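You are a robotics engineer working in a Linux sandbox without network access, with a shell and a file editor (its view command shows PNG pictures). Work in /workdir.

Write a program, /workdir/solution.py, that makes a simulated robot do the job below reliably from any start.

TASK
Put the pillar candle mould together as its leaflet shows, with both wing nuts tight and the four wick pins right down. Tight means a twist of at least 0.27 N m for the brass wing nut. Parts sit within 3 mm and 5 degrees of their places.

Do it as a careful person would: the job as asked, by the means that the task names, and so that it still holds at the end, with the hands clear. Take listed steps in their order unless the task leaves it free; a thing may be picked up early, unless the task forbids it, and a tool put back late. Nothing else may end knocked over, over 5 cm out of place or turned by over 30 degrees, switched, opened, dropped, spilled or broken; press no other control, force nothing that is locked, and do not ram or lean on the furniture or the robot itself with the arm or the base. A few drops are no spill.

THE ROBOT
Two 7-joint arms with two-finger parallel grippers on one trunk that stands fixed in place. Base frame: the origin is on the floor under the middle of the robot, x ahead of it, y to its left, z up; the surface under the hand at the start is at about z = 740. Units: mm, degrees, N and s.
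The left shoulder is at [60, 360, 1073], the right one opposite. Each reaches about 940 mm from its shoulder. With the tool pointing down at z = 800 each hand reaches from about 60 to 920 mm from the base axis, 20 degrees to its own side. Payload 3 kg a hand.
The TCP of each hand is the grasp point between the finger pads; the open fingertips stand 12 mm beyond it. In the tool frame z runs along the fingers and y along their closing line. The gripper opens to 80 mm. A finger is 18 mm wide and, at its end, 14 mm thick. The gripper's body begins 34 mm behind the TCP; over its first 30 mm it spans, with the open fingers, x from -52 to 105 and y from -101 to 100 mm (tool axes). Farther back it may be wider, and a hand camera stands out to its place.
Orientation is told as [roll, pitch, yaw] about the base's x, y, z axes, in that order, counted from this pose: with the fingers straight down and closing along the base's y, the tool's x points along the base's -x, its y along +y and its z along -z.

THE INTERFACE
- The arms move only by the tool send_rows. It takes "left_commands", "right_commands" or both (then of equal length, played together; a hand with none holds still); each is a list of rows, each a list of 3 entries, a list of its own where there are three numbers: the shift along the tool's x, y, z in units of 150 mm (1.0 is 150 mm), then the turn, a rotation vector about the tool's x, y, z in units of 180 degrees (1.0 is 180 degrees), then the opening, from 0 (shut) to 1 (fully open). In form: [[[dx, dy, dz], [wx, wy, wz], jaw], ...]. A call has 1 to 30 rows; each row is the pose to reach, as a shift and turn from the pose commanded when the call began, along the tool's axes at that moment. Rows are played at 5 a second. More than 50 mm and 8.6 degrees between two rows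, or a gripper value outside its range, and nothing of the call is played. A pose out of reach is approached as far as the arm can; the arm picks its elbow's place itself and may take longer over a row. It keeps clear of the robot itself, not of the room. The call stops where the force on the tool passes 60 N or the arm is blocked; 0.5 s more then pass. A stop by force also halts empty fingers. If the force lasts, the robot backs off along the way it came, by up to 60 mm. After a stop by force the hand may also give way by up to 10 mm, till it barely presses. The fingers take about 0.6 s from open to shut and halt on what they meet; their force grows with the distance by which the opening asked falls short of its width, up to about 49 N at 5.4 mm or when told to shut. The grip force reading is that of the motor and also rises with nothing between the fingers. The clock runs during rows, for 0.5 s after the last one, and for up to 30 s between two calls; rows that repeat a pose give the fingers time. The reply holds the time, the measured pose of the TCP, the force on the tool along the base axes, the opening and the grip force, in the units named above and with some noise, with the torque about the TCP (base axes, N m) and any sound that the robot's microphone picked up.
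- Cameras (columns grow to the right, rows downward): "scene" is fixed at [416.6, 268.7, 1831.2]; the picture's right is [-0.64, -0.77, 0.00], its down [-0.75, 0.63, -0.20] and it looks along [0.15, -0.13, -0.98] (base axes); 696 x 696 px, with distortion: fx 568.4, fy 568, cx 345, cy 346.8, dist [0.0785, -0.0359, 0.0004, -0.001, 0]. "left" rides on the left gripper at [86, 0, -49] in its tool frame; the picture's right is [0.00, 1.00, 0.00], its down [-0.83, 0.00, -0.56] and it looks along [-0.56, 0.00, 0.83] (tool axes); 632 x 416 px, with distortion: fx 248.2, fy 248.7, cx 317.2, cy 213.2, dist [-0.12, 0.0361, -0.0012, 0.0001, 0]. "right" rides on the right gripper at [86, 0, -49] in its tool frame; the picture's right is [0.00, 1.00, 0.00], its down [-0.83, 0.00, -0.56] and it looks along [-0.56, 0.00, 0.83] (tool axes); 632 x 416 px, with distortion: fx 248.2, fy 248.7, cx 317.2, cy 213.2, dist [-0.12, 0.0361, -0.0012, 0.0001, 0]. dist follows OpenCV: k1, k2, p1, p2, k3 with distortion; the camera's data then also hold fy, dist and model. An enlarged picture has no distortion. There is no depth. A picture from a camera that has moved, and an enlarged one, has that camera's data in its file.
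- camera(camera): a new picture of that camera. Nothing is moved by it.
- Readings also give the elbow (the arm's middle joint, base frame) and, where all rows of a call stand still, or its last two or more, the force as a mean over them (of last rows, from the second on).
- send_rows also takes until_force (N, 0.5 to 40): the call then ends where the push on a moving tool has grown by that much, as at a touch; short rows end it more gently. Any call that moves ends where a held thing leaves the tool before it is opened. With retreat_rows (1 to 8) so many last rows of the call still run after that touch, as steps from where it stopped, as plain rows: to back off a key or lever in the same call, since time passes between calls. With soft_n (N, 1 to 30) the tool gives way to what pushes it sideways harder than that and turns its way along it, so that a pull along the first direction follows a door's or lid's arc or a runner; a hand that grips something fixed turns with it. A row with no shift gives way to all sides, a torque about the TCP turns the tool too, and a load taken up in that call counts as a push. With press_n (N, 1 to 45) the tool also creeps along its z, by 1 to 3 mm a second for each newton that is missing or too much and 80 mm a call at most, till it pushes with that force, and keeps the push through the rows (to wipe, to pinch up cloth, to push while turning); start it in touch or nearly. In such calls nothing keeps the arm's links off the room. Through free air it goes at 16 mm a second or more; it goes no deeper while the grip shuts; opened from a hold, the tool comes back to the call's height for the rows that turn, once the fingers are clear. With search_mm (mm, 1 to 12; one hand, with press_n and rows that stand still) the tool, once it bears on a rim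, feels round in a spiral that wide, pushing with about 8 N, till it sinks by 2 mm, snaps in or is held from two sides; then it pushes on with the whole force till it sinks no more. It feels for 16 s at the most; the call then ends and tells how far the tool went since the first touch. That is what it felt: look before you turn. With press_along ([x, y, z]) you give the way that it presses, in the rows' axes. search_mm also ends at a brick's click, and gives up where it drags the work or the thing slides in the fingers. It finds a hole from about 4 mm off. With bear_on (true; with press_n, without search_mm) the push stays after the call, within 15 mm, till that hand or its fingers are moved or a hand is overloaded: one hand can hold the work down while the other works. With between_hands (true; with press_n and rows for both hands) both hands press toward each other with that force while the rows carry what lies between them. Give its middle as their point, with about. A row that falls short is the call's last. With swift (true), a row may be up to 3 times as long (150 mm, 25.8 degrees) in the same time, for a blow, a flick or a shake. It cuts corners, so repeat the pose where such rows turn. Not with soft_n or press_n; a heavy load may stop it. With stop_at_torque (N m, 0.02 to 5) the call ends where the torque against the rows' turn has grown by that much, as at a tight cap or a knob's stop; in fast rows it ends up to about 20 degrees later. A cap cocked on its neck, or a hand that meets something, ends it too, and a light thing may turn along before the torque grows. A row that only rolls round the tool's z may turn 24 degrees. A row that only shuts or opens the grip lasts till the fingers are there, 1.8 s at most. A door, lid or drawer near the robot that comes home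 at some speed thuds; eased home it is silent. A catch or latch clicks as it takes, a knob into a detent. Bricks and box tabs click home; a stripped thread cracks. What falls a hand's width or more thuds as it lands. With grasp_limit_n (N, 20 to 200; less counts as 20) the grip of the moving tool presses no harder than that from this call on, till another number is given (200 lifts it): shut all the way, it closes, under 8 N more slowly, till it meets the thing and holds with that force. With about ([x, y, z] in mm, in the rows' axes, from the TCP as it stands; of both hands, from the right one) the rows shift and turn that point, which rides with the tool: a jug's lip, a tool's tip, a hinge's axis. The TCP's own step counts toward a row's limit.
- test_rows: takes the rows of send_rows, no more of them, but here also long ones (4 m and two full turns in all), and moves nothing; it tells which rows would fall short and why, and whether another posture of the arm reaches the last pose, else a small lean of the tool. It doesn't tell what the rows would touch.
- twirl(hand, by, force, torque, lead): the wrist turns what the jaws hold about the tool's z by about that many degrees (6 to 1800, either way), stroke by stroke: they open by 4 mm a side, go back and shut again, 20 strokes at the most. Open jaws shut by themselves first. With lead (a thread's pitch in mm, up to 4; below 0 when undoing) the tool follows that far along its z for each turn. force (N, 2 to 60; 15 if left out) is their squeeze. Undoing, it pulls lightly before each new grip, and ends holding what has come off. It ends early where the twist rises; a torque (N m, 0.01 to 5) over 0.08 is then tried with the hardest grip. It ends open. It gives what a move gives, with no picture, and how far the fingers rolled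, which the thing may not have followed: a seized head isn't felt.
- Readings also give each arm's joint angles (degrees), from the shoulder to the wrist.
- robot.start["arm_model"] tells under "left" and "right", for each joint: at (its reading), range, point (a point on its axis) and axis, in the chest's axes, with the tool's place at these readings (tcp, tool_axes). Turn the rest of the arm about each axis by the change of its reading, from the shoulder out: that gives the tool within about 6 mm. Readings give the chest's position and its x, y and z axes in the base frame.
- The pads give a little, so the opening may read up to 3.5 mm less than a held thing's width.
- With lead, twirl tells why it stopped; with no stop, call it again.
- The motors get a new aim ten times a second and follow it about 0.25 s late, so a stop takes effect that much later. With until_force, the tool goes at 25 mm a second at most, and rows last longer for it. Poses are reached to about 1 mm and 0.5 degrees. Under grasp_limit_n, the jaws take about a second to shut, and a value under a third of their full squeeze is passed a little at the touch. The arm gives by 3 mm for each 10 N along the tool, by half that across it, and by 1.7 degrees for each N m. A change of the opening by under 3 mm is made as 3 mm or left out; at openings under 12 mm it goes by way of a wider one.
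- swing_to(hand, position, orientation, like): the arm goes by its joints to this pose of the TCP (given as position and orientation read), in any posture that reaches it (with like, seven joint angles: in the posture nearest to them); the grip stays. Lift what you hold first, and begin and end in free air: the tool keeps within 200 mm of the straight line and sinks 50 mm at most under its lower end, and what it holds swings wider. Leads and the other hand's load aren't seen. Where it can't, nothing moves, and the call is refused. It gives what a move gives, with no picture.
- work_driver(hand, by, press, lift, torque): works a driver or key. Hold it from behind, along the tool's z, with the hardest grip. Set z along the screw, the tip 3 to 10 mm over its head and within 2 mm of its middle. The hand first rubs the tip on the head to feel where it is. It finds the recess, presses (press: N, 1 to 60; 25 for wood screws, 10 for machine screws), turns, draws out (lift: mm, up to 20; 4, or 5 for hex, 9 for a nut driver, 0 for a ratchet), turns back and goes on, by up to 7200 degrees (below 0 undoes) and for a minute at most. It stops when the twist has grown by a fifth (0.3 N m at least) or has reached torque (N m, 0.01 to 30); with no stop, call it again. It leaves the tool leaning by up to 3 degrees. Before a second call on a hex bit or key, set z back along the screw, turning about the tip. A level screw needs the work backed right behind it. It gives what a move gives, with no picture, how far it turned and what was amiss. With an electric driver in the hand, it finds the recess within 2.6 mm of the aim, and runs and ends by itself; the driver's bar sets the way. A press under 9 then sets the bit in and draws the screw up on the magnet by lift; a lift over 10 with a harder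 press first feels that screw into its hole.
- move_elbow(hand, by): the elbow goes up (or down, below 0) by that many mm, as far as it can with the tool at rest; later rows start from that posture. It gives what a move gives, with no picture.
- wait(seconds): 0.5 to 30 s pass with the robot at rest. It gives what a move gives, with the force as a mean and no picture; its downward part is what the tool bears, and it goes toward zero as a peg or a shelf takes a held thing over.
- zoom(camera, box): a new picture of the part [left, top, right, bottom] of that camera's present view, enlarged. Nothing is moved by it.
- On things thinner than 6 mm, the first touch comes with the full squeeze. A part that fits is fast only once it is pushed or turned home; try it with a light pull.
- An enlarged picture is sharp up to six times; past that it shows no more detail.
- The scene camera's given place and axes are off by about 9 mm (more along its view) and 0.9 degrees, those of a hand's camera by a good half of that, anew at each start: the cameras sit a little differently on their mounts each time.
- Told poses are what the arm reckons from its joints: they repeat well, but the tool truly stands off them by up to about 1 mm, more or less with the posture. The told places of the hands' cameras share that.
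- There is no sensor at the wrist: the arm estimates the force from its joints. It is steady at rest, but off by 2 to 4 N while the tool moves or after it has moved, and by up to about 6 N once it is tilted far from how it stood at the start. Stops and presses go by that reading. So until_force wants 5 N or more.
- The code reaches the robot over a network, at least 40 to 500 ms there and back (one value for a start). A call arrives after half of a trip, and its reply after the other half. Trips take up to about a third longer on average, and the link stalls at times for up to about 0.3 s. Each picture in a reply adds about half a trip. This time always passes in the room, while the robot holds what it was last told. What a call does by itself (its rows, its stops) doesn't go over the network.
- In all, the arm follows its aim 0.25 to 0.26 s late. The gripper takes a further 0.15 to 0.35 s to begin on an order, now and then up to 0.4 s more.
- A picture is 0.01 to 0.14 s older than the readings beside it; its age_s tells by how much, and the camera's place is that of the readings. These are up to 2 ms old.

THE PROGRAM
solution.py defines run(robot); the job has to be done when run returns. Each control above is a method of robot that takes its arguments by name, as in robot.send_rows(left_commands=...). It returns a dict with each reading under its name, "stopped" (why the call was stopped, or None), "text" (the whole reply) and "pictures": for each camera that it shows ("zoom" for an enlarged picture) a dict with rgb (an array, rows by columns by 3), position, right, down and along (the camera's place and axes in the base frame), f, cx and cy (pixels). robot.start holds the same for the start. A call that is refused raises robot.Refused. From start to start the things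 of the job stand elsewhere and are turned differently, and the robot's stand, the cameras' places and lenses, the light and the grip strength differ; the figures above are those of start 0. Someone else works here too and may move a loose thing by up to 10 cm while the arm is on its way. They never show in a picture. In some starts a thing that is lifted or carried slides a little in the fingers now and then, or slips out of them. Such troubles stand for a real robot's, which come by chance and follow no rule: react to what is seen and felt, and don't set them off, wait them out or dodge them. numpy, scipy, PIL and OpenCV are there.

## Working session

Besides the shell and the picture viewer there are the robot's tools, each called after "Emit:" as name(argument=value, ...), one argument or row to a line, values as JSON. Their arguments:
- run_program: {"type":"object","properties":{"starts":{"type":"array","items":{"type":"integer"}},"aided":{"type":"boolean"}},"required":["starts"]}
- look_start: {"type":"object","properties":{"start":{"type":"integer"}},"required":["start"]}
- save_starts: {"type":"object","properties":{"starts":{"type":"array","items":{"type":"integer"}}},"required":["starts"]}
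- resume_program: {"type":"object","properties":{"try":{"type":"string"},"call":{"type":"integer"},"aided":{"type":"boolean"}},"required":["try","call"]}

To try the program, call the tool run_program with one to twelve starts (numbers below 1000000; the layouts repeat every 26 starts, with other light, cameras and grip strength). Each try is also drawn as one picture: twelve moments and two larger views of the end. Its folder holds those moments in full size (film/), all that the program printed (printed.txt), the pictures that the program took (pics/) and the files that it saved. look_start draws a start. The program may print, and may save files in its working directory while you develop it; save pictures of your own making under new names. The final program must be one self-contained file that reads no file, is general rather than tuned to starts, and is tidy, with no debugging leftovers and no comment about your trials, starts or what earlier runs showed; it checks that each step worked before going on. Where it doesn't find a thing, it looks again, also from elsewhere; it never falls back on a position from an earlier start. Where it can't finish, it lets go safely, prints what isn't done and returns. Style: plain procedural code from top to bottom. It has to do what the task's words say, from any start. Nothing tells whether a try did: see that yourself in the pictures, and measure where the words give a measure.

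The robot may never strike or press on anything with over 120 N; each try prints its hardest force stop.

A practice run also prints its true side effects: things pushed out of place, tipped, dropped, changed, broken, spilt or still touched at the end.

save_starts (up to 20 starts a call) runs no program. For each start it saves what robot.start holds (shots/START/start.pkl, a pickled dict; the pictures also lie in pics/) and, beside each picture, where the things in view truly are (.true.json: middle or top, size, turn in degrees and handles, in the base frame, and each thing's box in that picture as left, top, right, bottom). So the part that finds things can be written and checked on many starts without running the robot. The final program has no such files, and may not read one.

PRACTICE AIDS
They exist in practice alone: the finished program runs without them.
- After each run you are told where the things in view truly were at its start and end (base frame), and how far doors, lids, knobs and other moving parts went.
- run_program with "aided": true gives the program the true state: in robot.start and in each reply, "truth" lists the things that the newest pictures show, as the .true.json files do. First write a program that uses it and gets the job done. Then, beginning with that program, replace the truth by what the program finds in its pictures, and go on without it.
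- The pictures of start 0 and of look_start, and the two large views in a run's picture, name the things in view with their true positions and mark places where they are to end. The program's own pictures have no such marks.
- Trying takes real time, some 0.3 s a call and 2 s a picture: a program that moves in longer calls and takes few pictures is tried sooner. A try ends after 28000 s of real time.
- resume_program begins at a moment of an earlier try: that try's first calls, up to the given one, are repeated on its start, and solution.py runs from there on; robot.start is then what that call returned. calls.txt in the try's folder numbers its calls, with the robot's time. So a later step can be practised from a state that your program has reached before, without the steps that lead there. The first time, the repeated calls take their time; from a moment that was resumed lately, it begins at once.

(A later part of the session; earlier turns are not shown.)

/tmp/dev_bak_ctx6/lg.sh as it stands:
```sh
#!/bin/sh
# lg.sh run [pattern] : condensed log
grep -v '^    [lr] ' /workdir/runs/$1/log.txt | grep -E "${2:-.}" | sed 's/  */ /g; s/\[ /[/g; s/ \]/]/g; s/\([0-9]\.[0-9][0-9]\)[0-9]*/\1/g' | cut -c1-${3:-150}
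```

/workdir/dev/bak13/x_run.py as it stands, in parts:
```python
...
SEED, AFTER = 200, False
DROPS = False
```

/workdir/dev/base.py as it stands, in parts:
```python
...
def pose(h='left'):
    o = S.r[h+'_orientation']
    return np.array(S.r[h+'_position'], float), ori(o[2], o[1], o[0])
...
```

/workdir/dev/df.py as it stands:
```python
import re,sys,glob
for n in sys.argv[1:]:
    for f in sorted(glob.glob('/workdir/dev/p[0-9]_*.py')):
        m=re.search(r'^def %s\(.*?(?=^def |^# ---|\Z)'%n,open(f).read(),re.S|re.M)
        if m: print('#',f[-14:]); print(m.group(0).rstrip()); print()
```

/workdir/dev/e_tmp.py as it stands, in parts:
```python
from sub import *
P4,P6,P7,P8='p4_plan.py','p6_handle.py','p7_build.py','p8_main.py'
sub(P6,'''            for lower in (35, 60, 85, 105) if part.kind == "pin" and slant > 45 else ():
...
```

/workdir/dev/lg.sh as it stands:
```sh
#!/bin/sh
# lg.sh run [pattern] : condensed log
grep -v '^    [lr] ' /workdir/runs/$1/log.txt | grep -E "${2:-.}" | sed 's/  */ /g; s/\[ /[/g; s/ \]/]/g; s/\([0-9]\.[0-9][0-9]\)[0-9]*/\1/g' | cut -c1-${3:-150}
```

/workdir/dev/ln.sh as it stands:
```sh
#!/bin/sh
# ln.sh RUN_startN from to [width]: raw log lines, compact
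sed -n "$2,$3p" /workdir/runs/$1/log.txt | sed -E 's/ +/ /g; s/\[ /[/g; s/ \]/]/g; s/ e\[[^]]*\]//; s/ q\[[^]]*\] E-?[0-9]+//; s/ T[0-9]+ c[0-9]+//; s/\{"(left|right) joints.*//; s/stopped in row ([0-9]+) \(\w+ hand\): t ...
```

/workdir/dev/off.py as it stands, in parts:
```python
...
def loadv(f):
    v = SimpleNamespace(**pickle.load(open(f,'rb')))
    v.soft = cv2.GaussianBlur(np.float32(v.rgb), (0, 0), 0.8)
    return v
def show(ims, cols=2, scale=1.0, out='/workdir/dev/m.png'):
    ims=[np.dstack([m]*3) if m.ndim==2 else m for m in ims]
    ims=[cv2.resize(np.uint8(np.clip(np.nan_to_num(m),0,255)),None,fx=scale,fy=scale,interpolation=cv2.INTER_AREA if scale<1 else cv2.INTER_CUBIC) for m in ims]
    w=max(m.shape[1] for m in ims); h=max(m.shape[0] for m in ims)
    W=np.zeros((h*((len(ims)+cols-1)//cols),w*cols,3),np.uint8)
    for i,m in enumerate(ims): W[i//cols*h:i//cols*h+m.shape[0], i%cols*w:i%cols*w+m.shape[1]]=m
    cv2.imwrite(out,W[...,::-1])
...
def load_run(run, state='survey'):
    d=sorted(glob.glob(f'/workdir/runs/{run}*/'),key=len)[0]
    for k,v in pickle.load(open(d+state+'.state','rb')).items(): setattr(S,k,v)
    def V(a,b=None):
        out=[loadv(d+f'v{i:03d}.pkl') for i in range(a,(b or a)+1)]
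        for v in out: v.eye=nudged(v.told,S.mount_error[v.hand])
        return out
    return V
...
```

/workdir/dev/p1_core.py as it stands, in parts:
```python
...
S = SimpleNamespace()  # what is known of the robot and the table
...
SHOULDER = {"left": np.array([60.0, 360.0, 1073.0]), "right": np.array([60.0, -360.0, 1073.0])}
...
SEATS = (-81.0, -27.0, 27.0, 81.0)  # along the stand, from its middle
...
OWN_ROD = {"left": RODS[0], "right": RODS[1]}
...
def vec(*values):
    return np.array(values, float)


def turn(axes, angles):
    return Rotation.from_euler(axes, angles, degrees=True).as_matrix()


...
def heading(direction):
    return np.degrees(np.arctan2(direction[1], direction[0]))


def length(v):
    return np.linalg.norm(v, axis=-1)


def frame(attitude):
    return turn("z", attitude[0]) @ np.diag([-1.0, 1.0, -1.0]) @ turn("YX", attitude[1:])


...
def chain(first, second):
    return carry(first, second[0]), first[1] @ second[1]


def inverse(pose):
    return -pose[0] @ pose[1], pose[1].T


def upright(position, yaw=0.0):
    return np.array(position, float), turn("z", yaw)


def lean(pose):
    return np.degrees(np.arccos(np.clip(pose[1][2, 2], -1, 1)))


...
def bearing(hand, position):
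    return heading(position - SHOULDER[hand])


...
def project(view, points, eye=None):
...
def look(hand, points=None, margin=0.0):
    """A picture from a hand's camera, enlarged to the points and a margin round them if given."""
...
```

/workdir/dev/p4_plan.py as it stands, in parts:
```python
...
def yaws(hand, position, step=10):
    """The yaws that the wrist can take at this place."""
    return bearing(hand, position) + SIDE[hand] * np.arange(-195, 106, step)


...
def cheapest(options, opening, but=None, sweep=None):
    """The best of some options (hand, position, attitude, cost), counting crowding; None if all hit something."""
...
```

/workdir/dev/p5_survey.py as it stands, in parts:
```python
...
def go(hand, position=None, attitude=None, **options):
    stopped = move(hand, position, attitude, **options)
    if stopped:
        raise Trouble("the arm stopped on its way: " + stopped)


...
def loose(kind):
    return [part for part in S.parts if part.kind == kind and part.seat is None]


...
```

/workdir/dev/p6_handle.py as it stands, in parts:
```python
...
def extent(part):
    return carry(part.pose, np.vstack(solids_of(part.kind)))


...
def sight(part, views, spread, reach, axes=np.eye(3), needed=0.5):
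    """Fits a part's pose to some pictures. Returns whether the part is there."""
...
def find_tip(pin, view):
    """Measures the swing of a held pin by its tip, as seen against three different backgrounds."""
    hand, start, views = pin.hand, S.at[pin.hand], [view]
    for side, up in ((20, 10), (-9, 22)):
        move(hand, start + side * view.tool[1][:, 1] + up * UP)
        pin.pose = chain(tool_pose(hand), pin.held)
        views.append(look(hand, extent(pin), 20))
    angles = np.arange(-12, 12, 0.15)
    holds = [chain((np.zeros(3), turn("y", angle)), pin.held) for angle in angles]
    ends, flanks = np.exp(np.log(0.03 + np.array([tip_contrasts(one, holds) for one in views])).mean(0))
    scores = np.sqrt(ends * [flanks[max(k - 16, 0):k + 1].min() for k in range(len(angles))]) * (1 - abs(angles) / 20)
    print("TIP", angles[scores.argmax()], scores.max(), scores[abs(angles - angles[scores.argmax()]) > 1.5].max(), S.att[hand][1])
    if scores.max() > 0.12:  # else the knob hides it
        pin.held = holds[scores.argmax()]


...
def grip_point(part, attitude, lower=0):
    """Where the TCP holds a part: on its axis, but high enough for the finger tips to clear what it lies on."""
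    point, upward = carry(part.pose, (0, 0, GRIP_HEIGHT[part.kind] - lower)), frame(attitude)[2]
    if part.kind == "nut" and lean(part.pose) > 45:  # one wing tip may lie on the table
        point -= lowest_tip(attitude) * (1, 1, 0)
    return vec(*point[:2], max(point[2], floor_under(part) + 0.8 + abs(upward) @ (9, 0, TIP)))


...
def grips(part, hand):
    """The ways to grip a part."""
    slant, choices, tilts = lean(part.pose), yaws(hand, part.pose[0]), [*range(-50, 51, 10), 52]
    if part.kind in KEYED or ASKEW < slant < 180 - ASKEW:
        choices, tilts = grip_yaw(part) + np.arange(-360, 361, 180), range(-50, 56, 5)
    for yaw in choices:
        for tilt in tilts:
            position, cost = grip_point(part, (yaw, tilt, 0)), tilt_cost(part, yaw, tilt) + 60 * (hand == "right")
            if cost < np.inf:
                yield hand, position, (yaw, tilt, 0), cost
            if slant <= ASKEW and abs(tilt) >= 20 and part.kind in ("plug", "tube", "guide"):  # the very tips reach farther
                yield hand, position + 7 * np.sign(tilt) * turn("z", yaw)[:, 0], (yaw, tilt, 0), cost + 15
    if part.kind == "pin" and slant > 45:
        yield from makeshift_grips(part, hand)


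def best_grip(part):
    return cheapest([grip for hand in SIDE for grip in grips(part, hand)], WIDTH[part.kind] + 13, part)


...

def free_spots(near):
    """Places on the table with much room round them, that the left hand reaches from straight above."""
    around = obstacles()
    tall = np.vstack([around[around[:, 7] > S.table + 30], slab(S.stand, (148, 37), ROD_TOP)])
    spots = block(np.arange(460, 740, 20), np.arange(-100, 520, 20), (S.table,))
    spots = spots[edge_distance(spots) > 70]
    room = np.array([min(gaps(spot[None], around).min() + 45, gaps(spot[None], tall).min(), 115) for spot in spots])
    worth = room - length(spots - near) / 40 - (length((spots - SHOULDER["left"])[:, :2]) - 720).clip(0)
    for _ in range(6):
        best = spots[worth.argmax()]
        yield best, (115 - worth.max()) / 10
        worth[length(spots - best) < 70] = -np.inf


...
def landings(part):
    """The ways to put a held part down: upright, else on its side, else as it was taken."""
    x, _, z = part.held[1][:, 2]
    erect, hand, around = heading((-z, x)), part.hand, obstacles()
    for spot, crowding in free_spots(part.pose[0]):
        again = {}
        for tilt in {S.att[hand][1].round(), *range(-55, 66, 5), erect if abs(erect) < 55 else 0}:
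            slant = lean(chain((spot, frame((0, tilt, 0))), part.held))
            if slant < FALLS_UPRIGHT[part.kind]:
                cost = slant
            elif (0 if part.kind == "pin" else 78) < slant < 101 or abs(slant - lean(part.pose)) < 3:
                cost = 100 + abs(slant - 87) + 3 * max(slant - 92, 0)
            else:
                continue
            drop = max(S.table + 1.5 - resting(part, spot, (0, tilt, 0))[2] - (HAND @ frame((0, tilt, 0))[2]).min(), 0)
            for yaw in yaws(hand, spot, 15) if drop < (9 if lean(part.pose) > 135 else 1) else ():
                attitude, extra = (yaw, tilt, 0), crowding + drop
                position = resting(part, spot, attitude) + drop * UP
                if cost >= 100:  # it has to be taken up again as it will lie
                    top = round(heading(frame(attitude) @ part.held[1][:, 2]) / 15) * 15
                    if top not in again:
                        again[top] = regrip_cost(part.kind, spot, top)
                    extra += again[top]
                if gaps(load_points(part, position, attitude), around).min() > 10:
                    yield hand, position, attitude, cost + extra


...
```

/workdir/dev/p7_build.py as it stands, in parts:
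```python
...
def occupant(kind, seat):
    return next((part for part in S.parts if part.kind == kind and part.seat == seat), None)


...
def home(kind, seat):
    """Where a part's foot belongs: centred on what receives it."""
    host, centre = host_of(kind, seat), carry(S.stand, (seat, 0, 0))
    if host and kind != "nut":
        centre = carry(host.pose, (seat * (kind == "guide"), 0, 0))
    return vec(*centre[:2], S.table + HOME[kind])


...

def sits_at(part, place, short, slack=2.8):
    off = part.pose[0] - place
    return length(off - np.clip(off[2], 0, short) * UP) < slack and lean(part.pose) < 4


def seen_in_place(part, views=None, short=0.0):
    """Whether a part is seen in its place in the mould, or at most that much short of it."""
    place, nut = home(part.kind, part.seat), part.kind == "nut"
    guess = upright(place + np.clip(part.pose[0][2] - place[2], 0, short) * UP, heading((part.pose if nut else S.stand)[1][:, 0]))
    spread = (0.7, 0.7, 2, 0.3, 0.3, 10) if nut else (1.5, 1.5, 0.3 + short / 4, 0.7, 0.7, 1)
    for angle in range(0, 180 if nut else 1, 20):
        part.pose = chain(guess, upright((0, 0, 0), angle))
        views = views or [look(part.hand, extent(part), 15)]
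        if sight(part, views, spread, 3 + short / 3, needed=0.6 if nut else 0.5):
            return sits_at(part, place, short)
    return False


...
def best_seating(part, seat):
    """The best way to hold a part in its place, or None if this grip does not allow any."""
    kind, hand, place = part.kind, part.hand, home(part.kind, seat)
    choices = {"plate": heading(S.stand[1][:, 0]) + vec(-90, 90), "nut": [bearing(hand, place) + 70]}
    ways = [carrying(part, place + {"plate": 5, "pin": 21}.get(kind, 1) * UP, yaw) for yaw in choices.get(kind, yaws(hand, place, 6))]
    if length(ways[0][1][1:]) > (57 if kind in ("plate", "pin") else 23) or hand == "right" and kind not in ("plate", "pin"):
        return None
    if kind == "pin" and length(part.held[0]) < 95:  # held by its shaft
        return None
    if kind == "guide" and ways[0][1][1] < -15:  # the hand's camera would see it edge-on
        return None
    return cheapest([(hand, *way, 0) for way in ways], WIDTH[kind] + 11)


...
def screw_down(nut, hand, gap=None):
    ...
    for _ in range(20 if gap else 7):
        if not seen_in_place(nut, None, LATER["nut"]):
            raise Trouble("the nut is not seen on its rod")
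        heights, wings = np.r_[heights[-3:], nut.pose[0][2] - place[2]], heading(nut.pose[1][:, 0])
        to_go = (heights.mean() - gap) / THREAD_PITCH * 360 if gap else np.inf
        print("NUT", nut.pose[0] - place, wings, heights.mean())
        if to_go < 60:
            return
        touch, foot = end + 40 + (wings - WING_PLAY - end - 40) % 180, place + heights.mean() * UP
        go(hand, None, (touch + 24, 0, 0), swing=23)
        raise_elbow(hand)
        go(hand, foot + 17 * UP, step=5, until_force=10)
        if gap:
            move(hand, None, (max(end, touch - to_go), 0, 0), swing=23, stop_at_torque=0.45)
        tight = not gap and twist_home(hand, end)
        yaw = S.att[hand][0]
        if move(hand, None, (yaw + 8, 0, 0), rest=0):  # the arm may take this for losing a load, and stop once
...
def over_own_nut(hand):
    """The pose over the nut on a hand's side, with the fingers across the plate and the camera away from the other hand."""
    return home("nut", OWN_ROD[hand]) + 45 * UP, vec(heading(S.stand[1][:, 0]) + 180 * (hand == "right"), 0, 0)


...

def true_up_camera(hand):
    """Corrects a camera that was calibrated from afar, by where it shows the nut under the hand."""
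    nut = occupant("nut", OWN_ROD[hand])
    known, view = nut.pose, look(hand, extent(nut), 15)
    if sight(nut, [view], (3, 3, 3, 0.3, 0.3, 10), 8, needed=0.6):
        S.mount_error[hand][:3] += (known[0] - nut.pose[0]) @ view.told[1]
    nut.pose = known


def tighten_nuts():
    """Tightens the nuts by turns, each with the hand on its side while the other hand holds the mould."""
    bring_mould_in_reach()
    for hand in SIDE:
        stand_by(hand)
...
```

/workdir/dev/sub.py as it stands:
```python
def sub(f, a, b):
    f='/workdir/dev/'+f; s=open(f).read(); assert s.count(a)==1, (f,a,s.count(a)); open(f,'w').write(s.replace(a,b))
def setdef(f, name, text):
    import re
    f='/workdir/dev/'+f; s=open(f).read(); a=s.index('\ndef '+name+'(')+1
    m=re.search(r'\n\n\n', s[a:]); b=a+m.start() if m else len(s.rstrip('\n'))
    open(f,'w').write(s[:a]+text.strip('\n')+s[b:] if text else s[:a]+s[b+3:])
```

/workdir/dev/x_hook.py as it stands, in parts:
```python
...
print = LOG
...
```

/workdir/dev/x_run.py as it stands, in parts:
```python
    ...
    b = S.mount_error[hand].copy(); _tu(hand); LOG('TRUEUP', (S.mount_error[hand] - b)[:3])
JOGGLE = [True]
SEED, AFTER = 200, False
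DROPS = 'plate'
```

```bash
cd /workdir/dev; cat > t53.py <<'E'
import glob,re
for f in sorted(glob.glob('/workdir/runs/0[45]*/log.txt')):
    T=open(f).read()
    for m in re.finditer(r'^insert pin@(.*?)(?=^(?:insert|===|Setback|STATE|JOGGLE))',T,re.S|re.M):
        b=m[1]; a=re.findall(r'    ([lr]) \d+r .* a\[\s*(\S+)\s+(\S+)\s+(\S+?)\s*\]',b.split('REST')[0])
        if a and (a[-1][0]=='r' or float(a[-1][2])>35):
            print(f[14:26],b[:24],a[-1],'ARM',re.findall(r'ARM \[([^]]*)\] (....)',b)[:2],'TIP',[x[:4] for x in re.findall(r'TIP (\S+)',b)],'R',[round(float(x)) for x in re.findall(r'REST pin (\S+)',b)],'P',[round(float(x),1) for x in re.findall(r'PRESS (\S+)',b)])
E
python3 t53.py | sed -E "s/ +/ /g; s/'//g"; grep -h TRUEUP ../runs/05[78]*/log.txt | sed 's/TRUEUP//; s/  */ /g' | tr '\n' ' '
```

```text
042_start7/l [ 770.55 -229.78 750.23 (r, 38.2, -1., 1.4) ARM [(0.3 0.77 0. , 0.95)] TIP [] R [-4] P [0.1]
048_start4/l [ 739.4 -275.87 750.7 (r, 38.7, -0.2, -1.5) ARM [(0.45 0.07 0. , 0.86), (0.15 0.01 0. , 0.91)] TIP [] R [77, -5] P [-1.0]
049_start2/l [ 814.2 -117.74 735.45 (l, -148.8, 50.7, -0.6) ARM [(-0.62 0.57 -0. , 0.66)] TIP [] R [-5] P [-0.6]
049_start2/l [858.2 -95.08 735.46] 8 (r, 35., -22.1, 0.5) ARM [(0.98 0.79 0. , 0.94)] TIP [] R [-5] P [-0.3]
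049_start5/l [426.1 451.04 750.63] 8 (l, 33.1, 45., 0.) ARM [] TIP [] R [] P []
049_start5/l [411.02 439.26 748.74] 8 (l, 33.5, 44.8, -0.2) ARM [] TIP [] R [] P []
049_start6/l [ 709.12 -223.03 737.98 (l, -159.2, 45.4, -0.2) ARM [] TIP [] R [] P []
049_start6/l [ 763.91 -217.28 738.02 (r, -50.9, -1.6, 1.6) ARM [] TIP [] R [] P []
049_start8/l [ 821.17 -145.7 745.87 (r, 42., -3.1, 0.9) ARM [(1.15 0.56 0. , 0.89)] TIP [] R [-5] P [-0.9]
049_start9/l [ 828.59 -146.4 740.84 (r, 15.6, -12.3, 1.1) ARM [( 0.6 -0.09 0. , 0.91)] TIP [] R [-5] P [-0.4]
052_start9/l [ 828.53 -146.97 741.04 (r, 33.4, -12.2, 0.8) ARM [( 0.62 -0.11 0. , 0.92)] TIP [] R [-5] P [-0.8]
053_start30/ [ 736.31 -269.59 750.47 (r, 15.1, -1.1, 2.) ARM [( 0.66 -1.19 0. , 0.91)] TIP [] R [-5] P [-1.1]
053_start33/ [ 770.51 -230.09 750.64 (r, 37.9, -1.4, 0.9) ARM [( 0.09 0.1 -0. , 0.91)] TIP [] R [-5] P [-0.5]
053_start34/ [ 822.41 -144.63 745.32 (r, 36.3, -2.2, 1.9) ARM [( 0.75 -0.23 0. , 0.91)] TIP [] R [-5] P [-0.4]
054_start28/ [ 741.75 -162.31 735.71 (l, -138.2, 42.1, -1.1) ARM [] TIP [] R [] P []
054_start28/ [ 816.21 -116.93 735.69 (l, -148.5, 49.8, -0.9) ARM [(-0.46 0.1 0. , 0.85)] TIP [] R [-5] P [-0.1]
054_start28/ [858.03 -94.33 735.63] 8 (r, 65., -22.6, 0.7) ARM [(0.31 1.01 0. , 0.89)] TIP [] R [-5] P [-0.6]
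054_start32/ [ 722.93 -225.76 737.27 (l, -197., 38.2, 0.2) ARM [(-0. 0.49 0. , 0.80)] TIP [] R [-6] P [-0.3]
054_start32/ [ 765.72 -213.3 737.31 (l, -147.5, 52.6, -1.7) ARM [(-0.26 -0.4 0. , 0.83)] TIP [] R [-5] P [-0.2]
054_start67/ [ 807.32 -138.62 754.55 (l, -138., 54.6, -1.) ARM [] TIP [] R [] P []
055_start54/ [ 742.05 -162.24 735.46 (l, -145., 41.6, -0.4) ARM [(-0.62 0.27 0. , 0.87)] TIP [] R [-6] P [-0.2]
055_start54/ [ 774.15 -140.14 735.45 (l, -137.9, 49.3, -1.4) ARM [(-0.66 -0.04 0. , 0.79)] TIP [] R [-5] P [-0.4]
055_start54/ [ 820.46 -117.66 735.47 (l, -148.9, 47.4, 0.1) ARM [(-0.73 0. 0. , 0.80)] TIP [] R [-5] P [-0.3]
055_start54/ [855.46 -94.45 735.47] 8 (r, -6.8, -22.9, 0.2) ARM [(-1.16 0.99 -0. , 0.91)] TIP [] R [-5] P [-0.2]
055_start61/ [ 831.71 -154.16 740.58 (r, 69.4, -13.3, 0.4) ARM [(-0.56 0.33 -0. , 0.88)] TIP [] R [-5] P [0.4]
055_start82/ [ 736.54 -268.05 750.69 (r, 68.9, -1., 1.2) ARM [(0.19 0.25 0. , 0.94)] TIP [] R [-6] P [-0.9]
055_start85/ [ 771.31 -237. 750.9 (r, 50.2, 0.6, -1.6) ARM [] TIP [] R [] P []
057_start61/ [ 826.37 -146.64 744.98 (r, -38.8, -11., 1.1) ARM [(-0.22 -0.33 -0. , 0.84)] TIP [0.30] R [-5] P [-0.8]
057_start80/ [ 742.04 -161.35 735.77 (l, -120.4, 40.2, 0.1) ARM [(-0.8 -0.63 -0. , 0.72)] TIP [1.35] R [-5] P [0.1]
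057_start80/ [ 781.79 -138.12 735.77 (l, -161.6, 38.8, -1.4) ARM [(-0.81 0.54 0. , 0.70)] TIP [0.60] R [-5] P [0.1]
057_start80/ [ 815.48 -115.04 735.83 (l, -148.4, 51., -0.2) ARM [(-0.51 -0.27 -0. , 0.42)] TIP [1.65] R [] P []
057_start80/ [856.66 -96.89 735.85] 8 (r, 35.4, -22.8, 0.7) ARM [( 1.25 -0.92 0. , 0.85)] TIP [0.30] R [-5] P [-0.8]
057_start93/ [ 811.69 -140.84 754.55 (l, -155.9, 52.5, -0.2) ARM [(-0.5 -0.45 -0. , 0.40)] TIP [1.50] R [] P []
058_start106 [ 742.25 -162.14 735.76 (l, -150.8, 40.7, -0.1) ARM [(-0.62 -0.81 0. , 0.86)] TIP [1.35] R [-5] P [-0.4]
058_start106 [ 777.76 -141.4 735.78 (l, -138.2, 51.1, 0.1) ARM [(-0.35 -0.37 0. , 0.70)] TIP [1.65] R [-5] P [-0.5]
058_start106 [ 820.84 -117.48 735.76 (l, -148.5, 47.7, -1.) ARM [(-0.41 -0.27 0. , 0.77)] TIP [0.75] R [-5] P [-0.6]
058_start106 [855.5 -95.49 735.83] 8 (r, 41.3, -21.7, 1.2) ARM [(-0.39 -0.89 -0. , 0.93)] TIP [-0.5] R [-5] P [-0.7]
058_start108 [ 735.15 -264.95 750.31 (r, 32.8, -1.3, 1.4) ARM [(-1.77 0.49 -0. , 0.87)] TIP [0.30] R [-5] P [-0.6]
058_start110 [ 760.92 -215.17 737.19 (l, -152., 51.8, -0.6) ARM [(-1.64 -0.22 -0. , 0.66)] TIP [3.15, 0.90] R [76, 0] P [19.6, 17.4, 2.4]
058_start111 [ 771.71 -237.42 750.4 (r, 62.3, -0.2, 1.4) ARM [(0.27 1.15 0. , 0.95)] TIP [1.05] R [-5] P [-0.6]
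058_start113 [ 828.15 -147.11 741.19 (r, 0., -10.1, -0.1) ARM [] TIP [] R [] P []
058_start113 [ 828.05 -147.1 742.37 (r, 51.4, -18.3, 1.1) ARM [(-0.43 -0.21 -0. , 0.93)] TIP [0.75] R [-5] P [-0.8]
 [-0.27 -0.81 -0.83]  [ 0.54 -0.2 1.21]  [-0.03 0.19 -0.61]  [ 0.55 -0.43 -0.18]  [-1.1 0.49 1.46]  [ 0.35 -0.74 0.88]  [ 0.09 -0.7 0.49]  [-0.84 0.43 2.05]  [-0.68 -1.17 0.37]  [0.65 0.85 0.43]  [ 1.11 -0.13 0.58]  [-0.22 -0.34 0.2 ]  [ 0.09 -1.02 0.11]  [ 0.1 -1.51 -0.87]  [ 2.59 -1.54 -1.29]  [-0.35 0.44 -1.11]  [-0.69 3.34 3.3 ]  [ 0.28 -0.88 0.26]  [-0.55 -0.09 -0.16]  [0.03 0.67 0.77]  [ 1.4 -0.47 1.42]  [-0.01 -0.15 0.08]  [ 0.29 -0.29 2.01]  [-1.21 -2.13 -1.3 ]  [-0.42 -1.21 -0.5 ]  [-0.25 -0.42 0.12]  [0.15 0.28 0.05]  [-0.17 0.32 -0.22]  [-0. -0.61 0.15]  [-0.05 -0.02 0.14]  [0.27 0.3 0.06]  [ 0.77 -1.2 0.84]  [ 0.12 -0.07 1.15] 
```

```bash
cd /workdir/dev; grep -h "^TIP" ../runs/058*/log.txt | awk '{printf "%.0f:%.1f s%.2f/%.2f | ", $5,$2,$3,$4}'; echo; ./lg.sh 058_start106 "TIP|fit guide" 60 | grep -B1 TIP | grep fit; cat > t54.py <<'E'
exec(open('/workdir/dev/off.py').read())
import sys
ims=[]
for r,ns in (('058_start110',(185,186,187,188)),('057_start93',(159,160)),('057_start80',(149,150))):
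    for n in ns:
        v=loadv(f'/workdir/runs/{r}/v{n:03d}.pkl'); u,w=np.int32(project(v,v.tool[0][None])[0])
        ims.append(v.rgb[w-75:w+35,u-55:u+55])
show(ims,4,2.2)
E
python3 t54.py
```

```text
0:0.5 s0.37/0.14 | 0:0.6 s0.41/0.20 | -2:0.0 s0.43/0.15 | 1:0.5 s0.32/0.20 | 42:1.4 s0.33/0.24 | 53:1.7 s0.18/0.15 | 48:0.8 s0.34/0.31 | -22:-0.6 s0.33/0.22 | -1:0.5 s0.50/0.14 | 2:0.9 s0.43/0.16 | -9:0.6 s0.34/0.18 | -21:0.2 s0.41/0.11 | -11:0.2 s0.49/0.17 | -18:0.6 s0.24/0.11 | -38:1.1 s0.28/0.17 | -1:0.3 s0.42/0.14 | -22:0.5 s0.22/0.10 | -29:0.8 s0.28/0.22 | -38:1.1 s0.22/0.11 | 55:3.2 s0.18/0.15 | 52:0.9 s0.20/0.13 | 3:0.2 s0.37/0.18 | -2:0.0 s0.36/0.18 | -19:0.5 s0.46/0.17 | -28:0.5 s0.39/0.12 | 1:1.1 s0.48/0.21 | -11:0.6 s0.30/0.13 | -18:0.9 s0.36/0.15 | -28:1.4 s0.35/0.12 | -51:-1.0 s0.33/0.10 | -11:0.2 s0.70/0.18 | -18:0.6 s0.33/0.16 | -38:3.2 s0.16/0.16 | -41:-2.7 s0.21/0.14 | -18:0.8 s0.49/0.13 | 1:0.2 s0.53/0.21 | 0:0.9 s0.47/0.15 | 2:1.1 s0.47/0.13 | -1:0.9 s0.44/0.27 | -2:0.0 s0.40/0.14 | 1:0.5 s0.38/0.15 | 2:0.8 s0.25/0.16 | -22:-0.4 s0.32/0.13 | 2:1.2 s0.42/0.16 | -1:0.0 s0.47/0.14 | -9:0.8 s0.28/0.14 | -22:0.3 s0.38/0.12 | 
 fit guide v149 q0.87 n54 d[-0.62 -0.81 0.] r[0. -0. -0.]
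 fit guide v155 q0.71 n27 d[-0.35 -0.37 0.] r[0. -0. -0.]
 fit guide v161 q0.78 n38 d[-0.41 -0.27 0.] r[0. -0. -0.]
 fit guide v167 q0.94 n78 d[-0.39 -0.89 -0.] r[0. -0. -0.]
```

View /workdir/dev/m.png

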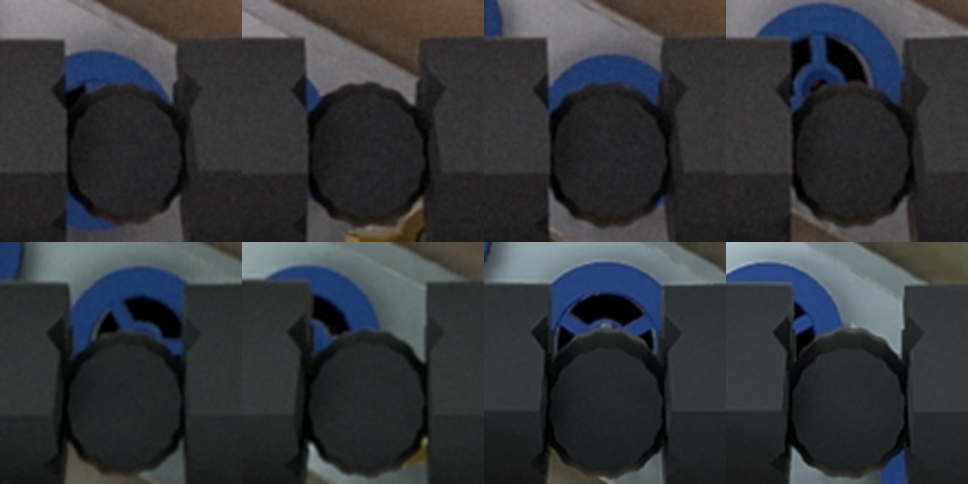

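```bash
cd /workdir/dev; cat > t55.py <<'E'
exec(open('/workdir/dev/off.py').read())
import sys
def held_for(part,g):
    shift,axes=chain(inverse((g.position,frame(g.attitude))),part.pose)
    return shift,axes@turn('z',heading(axes[1])-90)
for r in ('058_start106','058_start110','057_start93','058_start108','058_start111','058_start113','058_start112'):
    load_run(r,'pin'); S.setbacks=0; print(r)
    for seat in SEATS:
        part=min(loose('pin'),key=lambda one:getattr(best_grip(one),'cost',2000)); out=[]
        for hand,tilts in (('left',range(-50,41,10)),('left',(44,)),('left',(47,)),('left',(50,52)),('right',range(-50,41,10))):
            g=cheapest([(hand,grip_point(part,(y,t,0)),(y,t,0),abs(t)/10) for y in yaws(hand,part.pose[0]) for t in tilts],26,part)
            if g:
                part.hand,part.held=hand,held_for(part,g); s=best_seating(part,seat); part.held=None
                out.append(f'{hand[0]}{g.attitude[1]:.0f} c{g.cost:.0f} '+(f'ok{s.cost:.0f}' if s else 'NO'))
        print('  ',seat,part.pose[0][:2].round(),out)
        part.seat=seat; part.pose=upright(home('pin',seat))
E
python3 t55.py
```

```text
058_start106
   -81.0 [ 747. -163.] ['l40 c6 ok0', 'l44 c7 ok0', 'l47 c7 ok0', 'l50 c7 ok0', 'r0 c0 NO']
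   -27.0 [ 781. -141.] ['l-40 c7 ok0', 'l44 c8 ok0', 'l47 c8 ok0', 'l52 c7 ok0', 'r0 c0 NO']
   27.0 [ 816. -116.] ['l-50 c5 ok1', 'l44 c7 ok0', 'l47 c6 ok0', 'l50 c6 ok0', 'r-10 c1 ok0']
   81.0 [860. -96.] ['r-20 c2 ok0']
058_start110
   -81.0 [ 639. -249.] ['l-20 c3 ok0', 'l44 c5 ok0', 'l47 c5 ok0', 'l50 c5 ok0', 'r0 c0 ok7']
   -27.0 [ 677. -240.] ['l-30 c3 ok0', 'l44 c5 ok0', 'l47 c5 ok0', 'l50 c5 ok0', 'r0 c0 ok0']
   27.0 [ 719. -226.] ['l-40 c4 ok0', 'l44 c5 ok0', 'l47 c5 ok0', 'l50 c6 ok0', 'r0 c0 ok0']
   81.0 [ 767. -219.] ['l-50 c21 ok0', 'l50 c21 ok0', 'r0 c0 ok0']
057_start93
   -81.0 [ 682. -150.] ['l10 c1 ok0', 'l44 c5 ok0', 'l47 c5 ok0', 'l50 c5 ok0', 'r0 c0 NO']
   -27.0 [ 722. -147.] ['l-20 c2 ok0', 'l44 c5 ok0', 'l47 c5 ok0', 'l50 c5 ok0', 'r0 c0 ok0']
   27.0 [ 766. -141.] ['l-30 c3 ok0', 'l44 c5 ok0', 'l47 c5 ok0', 'l50 c5 ok0', 'r0 c0 ok0']
   81.0 [ 808. -141.] ['l-50 c6 ok0', 'l44 c5 ok0', 'l47 c5 ok0', 'l52 c6 ok0', 'r0 c0 ok0']
058_start108
   -81.0 [ 611. -236.] ['l-10 c1 ok0', 'l44 c6 ok0', 'l47 c6 ok0', 'l50 c6 ok0', 'r0 c0 NO']
   -27.0 [ 649. -247.] ['l-20 c2 ok0', 'l44 c6 ok0', 'l47 c6 ok0', 'l50 c6 ok0', 'r0 c0 ok0']
   27.0 [ 692. -256.] ['l-40 c4 ok0', 'l44 c6 ok0', 'l47 c6 ok0', 'l50 c6 ok0', 'r0 c0 ok0']
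   81.0 [ 739. -275.] ['r0 c0 ok0']
058_start111
   -81.0 [ 665. -154.] ['l-10 c1 ok0', 'l44 c5 ok0', 'l47 c5 ok0', 'l50 c5 ok0', 'r0 c0 NO']
   -27.0 [ 697. -177.] ['l-20 c2 ok0', 'l44 c5 ok0', 'l47 c5 ok0', 'l50 c5 ok0', 'r0 c0 ok0']
   27.0 [ 734. -203.] ['l-30 c3 ok0', 'l44 c5 ok0', 'l47 c5 ok0', 'l50 c5 ok0', 'r0 c0 ok0']
   81.0 [ 767. -226.] ['r0 c0 ok0']
058_start113
   -81.0 [ 699. -144.] ['l-10 c1 ok0', 'l44 c6 ok0', 'l47 c6 ok0', 'l50 c6 ok0', 'r0 c0 NO']
   -27.0 [ 739. -145.] ['l-20 c2 ok0', 'l44 c6 ok0', 'l47 c6 ok0', 'l50 c6 ok0', 'r0 c0 NO']
   27.0 [ 784. -144.] ['l-40 c4 ok0', 'l44 c6 ok0', 'l47 c6 ok0', 'l50 c6 ok0', 'r0 c0 ok0']
   81.0 [ 831. -150.] ['r-10 c1 ok0']
058_start112
   -81.0 [ 696. -122.] ['l-10 c1 ok0', 'l44 c6 ok0', 'l47 c6 ok0', 'l50 c6 ok0', 'r0 c0 NO']
   -27.0 [ 735. -129.] ['l-20 c2 ok0', 'l44 c6 ok0', 'l47 c6 ok0', 'l50 c6 ok0', 'r0 c0 NO']
   27.0 [ 778. -134.] ['l-30 c3 ok0', 'l44 c6 ok0', 'l47 c6 ok0', 'l50 c6 ok0', 'r0 c0 ok0']
   81.0 [ 823. -138.] ['l-50 c15 ok1', 'l44 c17 ok0', 'l47 c17 ok0', 'l50 c16 ok0', 'r-10 c1 ok0']
```

```bash
cd /workdir/dev; python3 - <<'E'
from sub import *
sub('p6_handle.py','''    slant, choices, tilts = lean(part.pose), yaws(hand, part.pose[0]), [*range(-50, 51, 10), 52]
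''','''    slant, choices = lean(part.pose), yaws(hand, part.pose[0])
    tilts = [*range(-50, 41, 10), *((43,) if part.kind == "pin" else (50, 52))]
''')
sub('p7_build.py','''    if kind == "guide" and ways[0][1][1] < -15:  # the hand's camera would see it edge-on
        return None
''','''    if kind == "guide" and tilt < -15 or kind == "pin" and tilt > 49:  # the hand's camera would see it edge-on or end-on
        return None
''')
sub('p7_build.py','''    if length(ways[0][1][1:]) > (57 if''','''    _, tilt, roll = ways[0][1]
    if np.hypot(tilt, roll) > (57 if''')
sub('p6_handle.py','''    if scores.max() > 0.12:  # else the knob hides it''','''    if scores.max() > 0.17:''')
sub('p6_handle.py','''def free_spots(near):
    """Places on the table with much room round them, that the left hand reaches from straight above."""''','''def free_spots(near, hand):
    """Places on the table with much room round them, that this hand and the left one reach from straight above."""''')
sub('p6_handle.py','''    worth = room - length(spots - near) / 40 - (length((spots - SHOULDER["left"])[:, :2]) - 720).clip(0)
''','''    distance = np.max([length((spots - SHOULDER[side])[:, :2]) for side in ("left", hand)], axis=0)
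    worth = room - length(spots - near) / 40 - (distance - 720).clip(0)
''')
sub('p6_handle.py','free_spots(part.pose[0])','free_spots(part.pose[0], hand)')
sub('p7_build.py','''            return sits_at(part, place, short)
''','''            return sits_at(part, place, short, 6 if nut else 2.8)  # a nut so near to its rod can only be on it
''')
sub('p7_build.py','def sits_at(part, place, short, slack=2.8):','def sits_at(part, place, short, slack):')
setdef('p7_build.py','true_up_camera','''def true_up_camera(hand):
    """Corrects a camera that was calibrated from afar, so that it shows the nut under it in one place from both sides."""
    nut, places = occupant("nut", OWN_ROD[hand]), []
    known = nut.pose
    for side in (105, -75):
        go(hand, over_own_nut(hand)[0], (bearing(hand, known[0]) + side, 0, 0))
        view = look(hand, extent(nut), 15)
        places += [nut.pose[0]] if sight(nut, [view], (3, 3, 3, 0.3, 0.3, 10), 8, needed=0.6) else []
        nut.pose = known
    if len(places) == 2:
        middle = np.mean(places, axis=0)
        S.mount_error[hand][:3] += vec(*(middle - places[1])[:2], known[0][2] - middle[2]) @ view.told[1]
''')
E
grep -n "sits_at" p?_*.py; n=$(grep -n "While putting" ../runs/058_start110/log.txt | head -1 | cut -d: -f1); ./ln.sh 058_start110 $n $((n+260)) 125 | awk '/grasp_limit|uf.: 8/ || /^(pick|set_down|EXAM|insert|===)/' | head -24; python3 df.py look nudged calibrate_right
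```

```text
p7_build.py:27:def sits_at(part, place, short, slack):
p7_build.py:41:            return sits_at(part, place, short, 6 if nut else 2.8)  # a nut so near to its rod can only be on it
p8_main.py:119:            if sits_at(part, home(kind, seat), LATER.get(kind, 0), 5.5 if kind == "pin" else 2.8):
 r 2r p[861.7 -195.8 752.4] a[46.5 -10. -0.1] F[-1. 1.2 0.] Tz-0.2 o34.8 g55.7 t1474.7 {'uf': 8} !1 changed by as much as 
EXAMINE guide 0.77 [863.48 -194.79 746.71] 175.15
=== guide 81.0 t1539.6 T2903
pick guide@[862.96 -195.09 753.71] namespace(hand='right', position=array([
EXAMINE guide 0.74 [863.57 -194.54 746.48] 175.22
 r 3r p[864.2 -193.7 750.7] a[36.7 -10.2 -0.2] F[0.2 0.1 0.2] Tz-0.05 o36.1 g56.1 t1578.3 {'grasp_limit_n': 200} 
set_down guide@[863.03 -194.77 753.48]
 r 4r p[462.3 -41.4 752.9] a[-36.2 -0.2 0.2] F[-1.1 1.4 3.7] Tz-0.05 o36.0 g55.4 t1593.8 {'uf': 8} 
EXAMINE guide 0.91 [458.99 -40.12 741.76] 179.69
pick guide@[458.97 -40.16 748.78] namespace(hand='left', position=array([4
 l 3r p[458.5 -40.5 748.9] a[-130.3 51.9 0.2] F[0.8 -0.8 2.] Tz0.44 o35.5 g55.9 t1629.4 {'grasp_limit_n': 200} 
set_down guide@[458.63 -40.8 748.66]
 l 6r p[468.9 -40.1 757.9] a[-179.8 -35. 0.1] F[-1.2 3.8 -3.1] Tz0.62 o35.6 g55.3 t1647.1 {'uf': 8} 
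EXAMINE guide 0.87 [488.64 -35.85 740.42] 1.09
pick guide@[488.67 -35.98 732.2] namespace(hand='left', position=array([4
 l 3r p[489.2 -35.4 751.7] a[-37.7 0.1 -0.1] F[0. 0.9 -1.6] Tz0.16 o36.1 g56.1 t1678.0 {'grasp_limit_n': 200} 
insert guide@[489.23 -35.52 732.09] 81.0 -92.09
 l 7r p[615.5 51.5 849.2] a[-92. -0.2 0.2] F[0.6 -0.4 1.] Tz0.16 o36.1 g55.6 t1688.8 {'uf': 8} !7 changed by as much as w 
=== pin -81.0 t1692.1 T3015
pick pin@[638.75 -249.01 737.2] namespace(hand='left', position=array([
 l 3r p[640.5 -249.4 851.2] a[-11.4 -20.1 -0.] F[1.1 -1.4 -2.] Tz0.21 o12.7 g55.7 t1708.0 {'grasp_limit_n': 200} 
insert pin@[636.33 -248.08 737.17] -81.0 12.05
 l 19r p[617.2 212.3 876.2] a[11.8 -22.7 0.3] F[1.1 0.3 0.2] Tz0.18 o12.6 g55.6 t1728.5 {'uf': 8} 
=== pin -27.0 t1744.4 T3076
# dev/p1_core.py
def look(hand, points=None, margin=0.0):
    """A picture from a hand's camera, enlarged to the points and a margin round them if given."""
    if points is None:
        picture = S.robot.camera(camera=hand)["pictures"][hand]
    else:
        eye = nudged(chain(tool_pose(hand), S.mount[hand]), S.mount_error[hand])
        pixels = project(SimpleNamespace(eye=eye, lens=S.lens[hand]), points)
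        size = vec(*S.lens[hand]["rgb"].shape[1::-1])
        scale = S.lens[hand]["f"] / length(np.atleast_2d(points) - eye[0]).min()
        low, high = (pixels.min(0) - margin * scale).clip(0, size), (pixels.max(0) + margin * scale).clip(0, size)
        half = size / 2 * np.clip(max(*(high - low) / size, scale / 4.5), 0.2, 0.98)
        middle = ((low + high) / 2).clip(half, size - half)
        box = [int(round(v)) for v in np.r_[middle - half, middle + half]]
        picture = S.robot.zoom(camera=hand, box=box)["pictures"]["zoom"]
    told = camera_pose(picture)
    view = SimpleNamespace(hand=hand, lens=picture, rgb=picture["rgb"], told=told,
                           eye=nudged(told, S.mount_error[hand]), tool=chain(told, inverse(S.mount[hand])))
    view.soft = cv2.GaussianBlur(np.float32(view.rgb), (0, 0), 0.8)
    own = [carry(view.tool, piece) for piece in fingers(reading(hand, "opening"))]
    view.hidden = cover(view, own, int(picture["f"] / (90 if hand in S.calibrated else 25)))
    return view

# dev/p1_core.py
def nudged(pose, change):
    return chain(pose, (change[:3], Rotation.from_rotvec(change[3:], degrees=True).as_matrix()))

# v/p5_survey.py
def calibrate_right():
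    target, views = carry(S.stand, (SEATS[-1], 0, 40)), []
    for vantage in vantages("right", target):
        travel("right", vantage.position, vantage.attitude)
        views += [look("right"), look("right", target, 80)]
    matches = stand_edges(views, (10, 10, 10, 0.7, 0.7, 1), 20)
    learn_wood(views[0])
    if matches:
        solve_mount("right", matches, S.stand, np.full(4, 0.01))
        S.calibrated.add("right")
```

```bash
cd /workdir/dev; python3 - <<'E'
from sub import *
setdef('p7_build.py','sits_at','''def sits_at(part, place, short, slack):
    """Whether a part stands upright in a place or at most so far short of it, with that much slack to the side."""
    off = part.pose[0] - place
    return length(off[:2]) < slack and -2.8 < off[2] < short + 2.8 and lean(part.pose) < 4
''')
sub('p7_build.py','''        touch, foot = end + 40''','''        off = (nut.pose[0] - place) * (1, 1, 0)  # the other hand's grip may have turned the mould a little
        place += off * (1 - 1.5 / max(length(off), 1.5))
        touch, foot = end + 40''')
sub('x_run.py',"DROPS = 'plate'","DROPS = False")
sub('x_run.py',"JOGGLE = [True]","JOGGLE = []")
E
for s in 104 113 117; do echo == $s; ./lg.sh 058_start$s "^(insert|set_down|EXAMINE|Setback|draw_in)" 70 | grep -B1 -A4 "Setback.*stopped" | sed -E 's/Setback.*/!/' | tr '\n' ';'; echo; done; for s in 106 79; do n=$(grep -n "Setback: the grip on the nut" ../runs/058_start$s/log.txt | head -1 | cut -d: -f1); ./ln.sh 058_start$s $((n-5)) $((n-1)) 135; done; for s in 55 86; do n=$(grep -n "Setback: the grip on the nut" ../runs/057_start$s/log.txt | head -1 | cut -d: -f1); ./ln.sh 057_start$s $((n-5)) $((n-1)) 135; done
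```

```text
== 104
insert guide@[550.94 118.49 740.] 27.0 52.64;!;EXAMINE guide 0.95 [550.41 117.75 747.98] 0.16;insert guide@[550.33 117.58 740.09] 27.0 -127.35;set_down guide@[835.62 -109.92 739.99];!;EXAMINE guide 0.90 [480.63 0.97 748.82] 0.23;insert guide@[481.29 0.78 740.08] 81.0 -89.88;insert pin@[623.61 -100.37 745.07] -81.0 -111.79;insert pin@[663.08 -82.05 745.11] -27.0 -110.56;
== 113
insert pin@[828.15 -147.11 741.19] 81.0 -32.64;!;EXAMINE pin 0.87 [830.32 -150.55 850.03] 2.24;insert pin@[828.05 -147.1 742.37] 81.0 51.35;
== 117
insert tube@[651.76 333.54 747.34] -81.0 75.28;!;EXAMINE tube 0.97 [651.21 334.07 783.16] 0.27;insert tube@[410.4 279.45 747.46] -81.0 -104.71;insert tube@[525.83 346.74 747.41] -27.0 -85.44;set_down nut@[547.18 280.72 754.94];!;EXAMINE nut 0.90 [538.32 283.12 754.95] 90.68;set_down nut@[544.78 281.74 755.03];!;EXAMINE nut 0.86 [493.18 358.86 754.69] 0.98;insert tube@[651.72 334.16 747.36] 27.0 -95.71;insert tube@[858.02 319.52 747.22] 81.0 -63.80;insert plate@[727.42 119.5 759.56] 0.0 -174.98;--;insert guide@[481.8 -101.22 747.18] 27.0 -59.82;!;EXAMINE guide 0.91 [480.77 -101.36 755.27] 0.21;insert guide@[480.93 -101.09 747.17] 27.0 -83.83;set_down guide@[807.09 -172.62 747.14];insert guide@[480.37 -99.92 747.18] 81.0 -69.82;
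 fit nut v37 q0.96 n75 d[0.65 0.52 -0.24] r[-3.87 -2.47 -1.01]
 l 2r p[439.8 95.5 816.7] a[-119.5 -20.2 -0.2] F[0.2 0.1 1.7] Tz0.02 o52.0 g0.1 t242.1 
 l 10r p[440.4 95.6 746.4] a[-119.5 -20.2 -0.2] F[-0.6 0.1 1.6] Tz0.19 o52.0 g0.0 t245.9 {'uf': 10} 
 l 3r p[440.4 95.6 746.5] a[-119.5 -20.1 -0.2] F[-0.6 0.1 1.7] Tz0.19 o0.0 g36.4 t250.1 {'grasp_limit_n': 20} 
 l 3r p[440.5 95.6 746.5] a[-119.5 -20.1 -0.2] F[-0.5 0. 1.7] Tz0.18 o52.0 g0.1 t251.8 
 fit nut v39 q0.93 n73 d[0.23 -0.48 -0.13] r[-0.31 0.16 1.06]
 l 2r p[450.8 29.8 823.7] a[-223.5 -19.8 -0.1] F[-0.1 -0.7 0.1] Tz-0.33 o52.0 g0.0 t290.1 
 l 10r p[451. 29.8 753.8] a[-223.5 -19.8 -0.1] F[0. 1. 0.2] Tz0.08 o52.0 g0.0 t293.7 {'uf': 10} 
 l 3r p[451.1 29.8 753.9] a[-223.5 -19.8 -0.1] F[0. 0.8 0.2] Tz0.08 o0.5 g0.0 t297.5 {'grasp_limit_n': 20} 
 l 3r p[451.1 29.8 753.9] a[-223.5 -19.8 -0.1] F[0.1 0.8 0.] Tz0.08 o51.8 g0.1 t299.3 
 fit nut v50 q0.64 n57 d[-1.09 -0.42 -0.05] r[2.98 0.72 1.39]
 l 2r p[494.7 160.5 771.5] a[7.6 -20. 0.1] F[1.1 0.5 -0.4] Tz0.02 o51.8 g0.0 t349.1 
 l 5r p[495.1 161.1 746.9] a[7.6 -20. 0.1] F[0.1 -0.1 -2.1] Tz-0.06 o51.8 g0.1 t350.9 {'uf': 10} 
 l 3r p[495.3 160.7 750.8] a[7.6 -19.9 -0.2] F[1.4 -1.3 2.] Tz-0.12 o26.6 g0.1 t352.7 {'grasp_limit_n': 20} !1 passed its limit at 60 
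 l 3r p[495.2 160.9 749.4] a[7.7 -20.1 -0.1] F[0.2 -0.1 -1.2] Tz0.01 o51.8 g0.2 t354.2 
 fit nut v37 q0.92 n74 d[-0.44 -0.22 0.03] r[0.08 2.62 0.69]
 l 2r p[611.7 174.6 778.7] a[-183.5 -5. -0.1] F[1. 2. -1.9] Tz-0.06 o52.2 g0.0 t273.0 
 l 5r p[611.8 175. 753.8] a[-183.5 -5. -0.1] F[0.5 0.8 -1.7] Tz0.02 o52.2 g0.1 t275.0 {'uf': 10} 
 l 3r p[611.8 175. 753.9] a[-183.5 -5. -0.1] F[0.7 0.6 -1.9] Tz0.01 o0.0 g4.6 t279.7 {'grasp_limit_n': 20} 
 l 3r p[611.8 175. 753.9] a[-183.5 -5. -0.1] F[0.7 0.7 -1.9] Tz0.02 o51.5 g0.0 t281.7 
```

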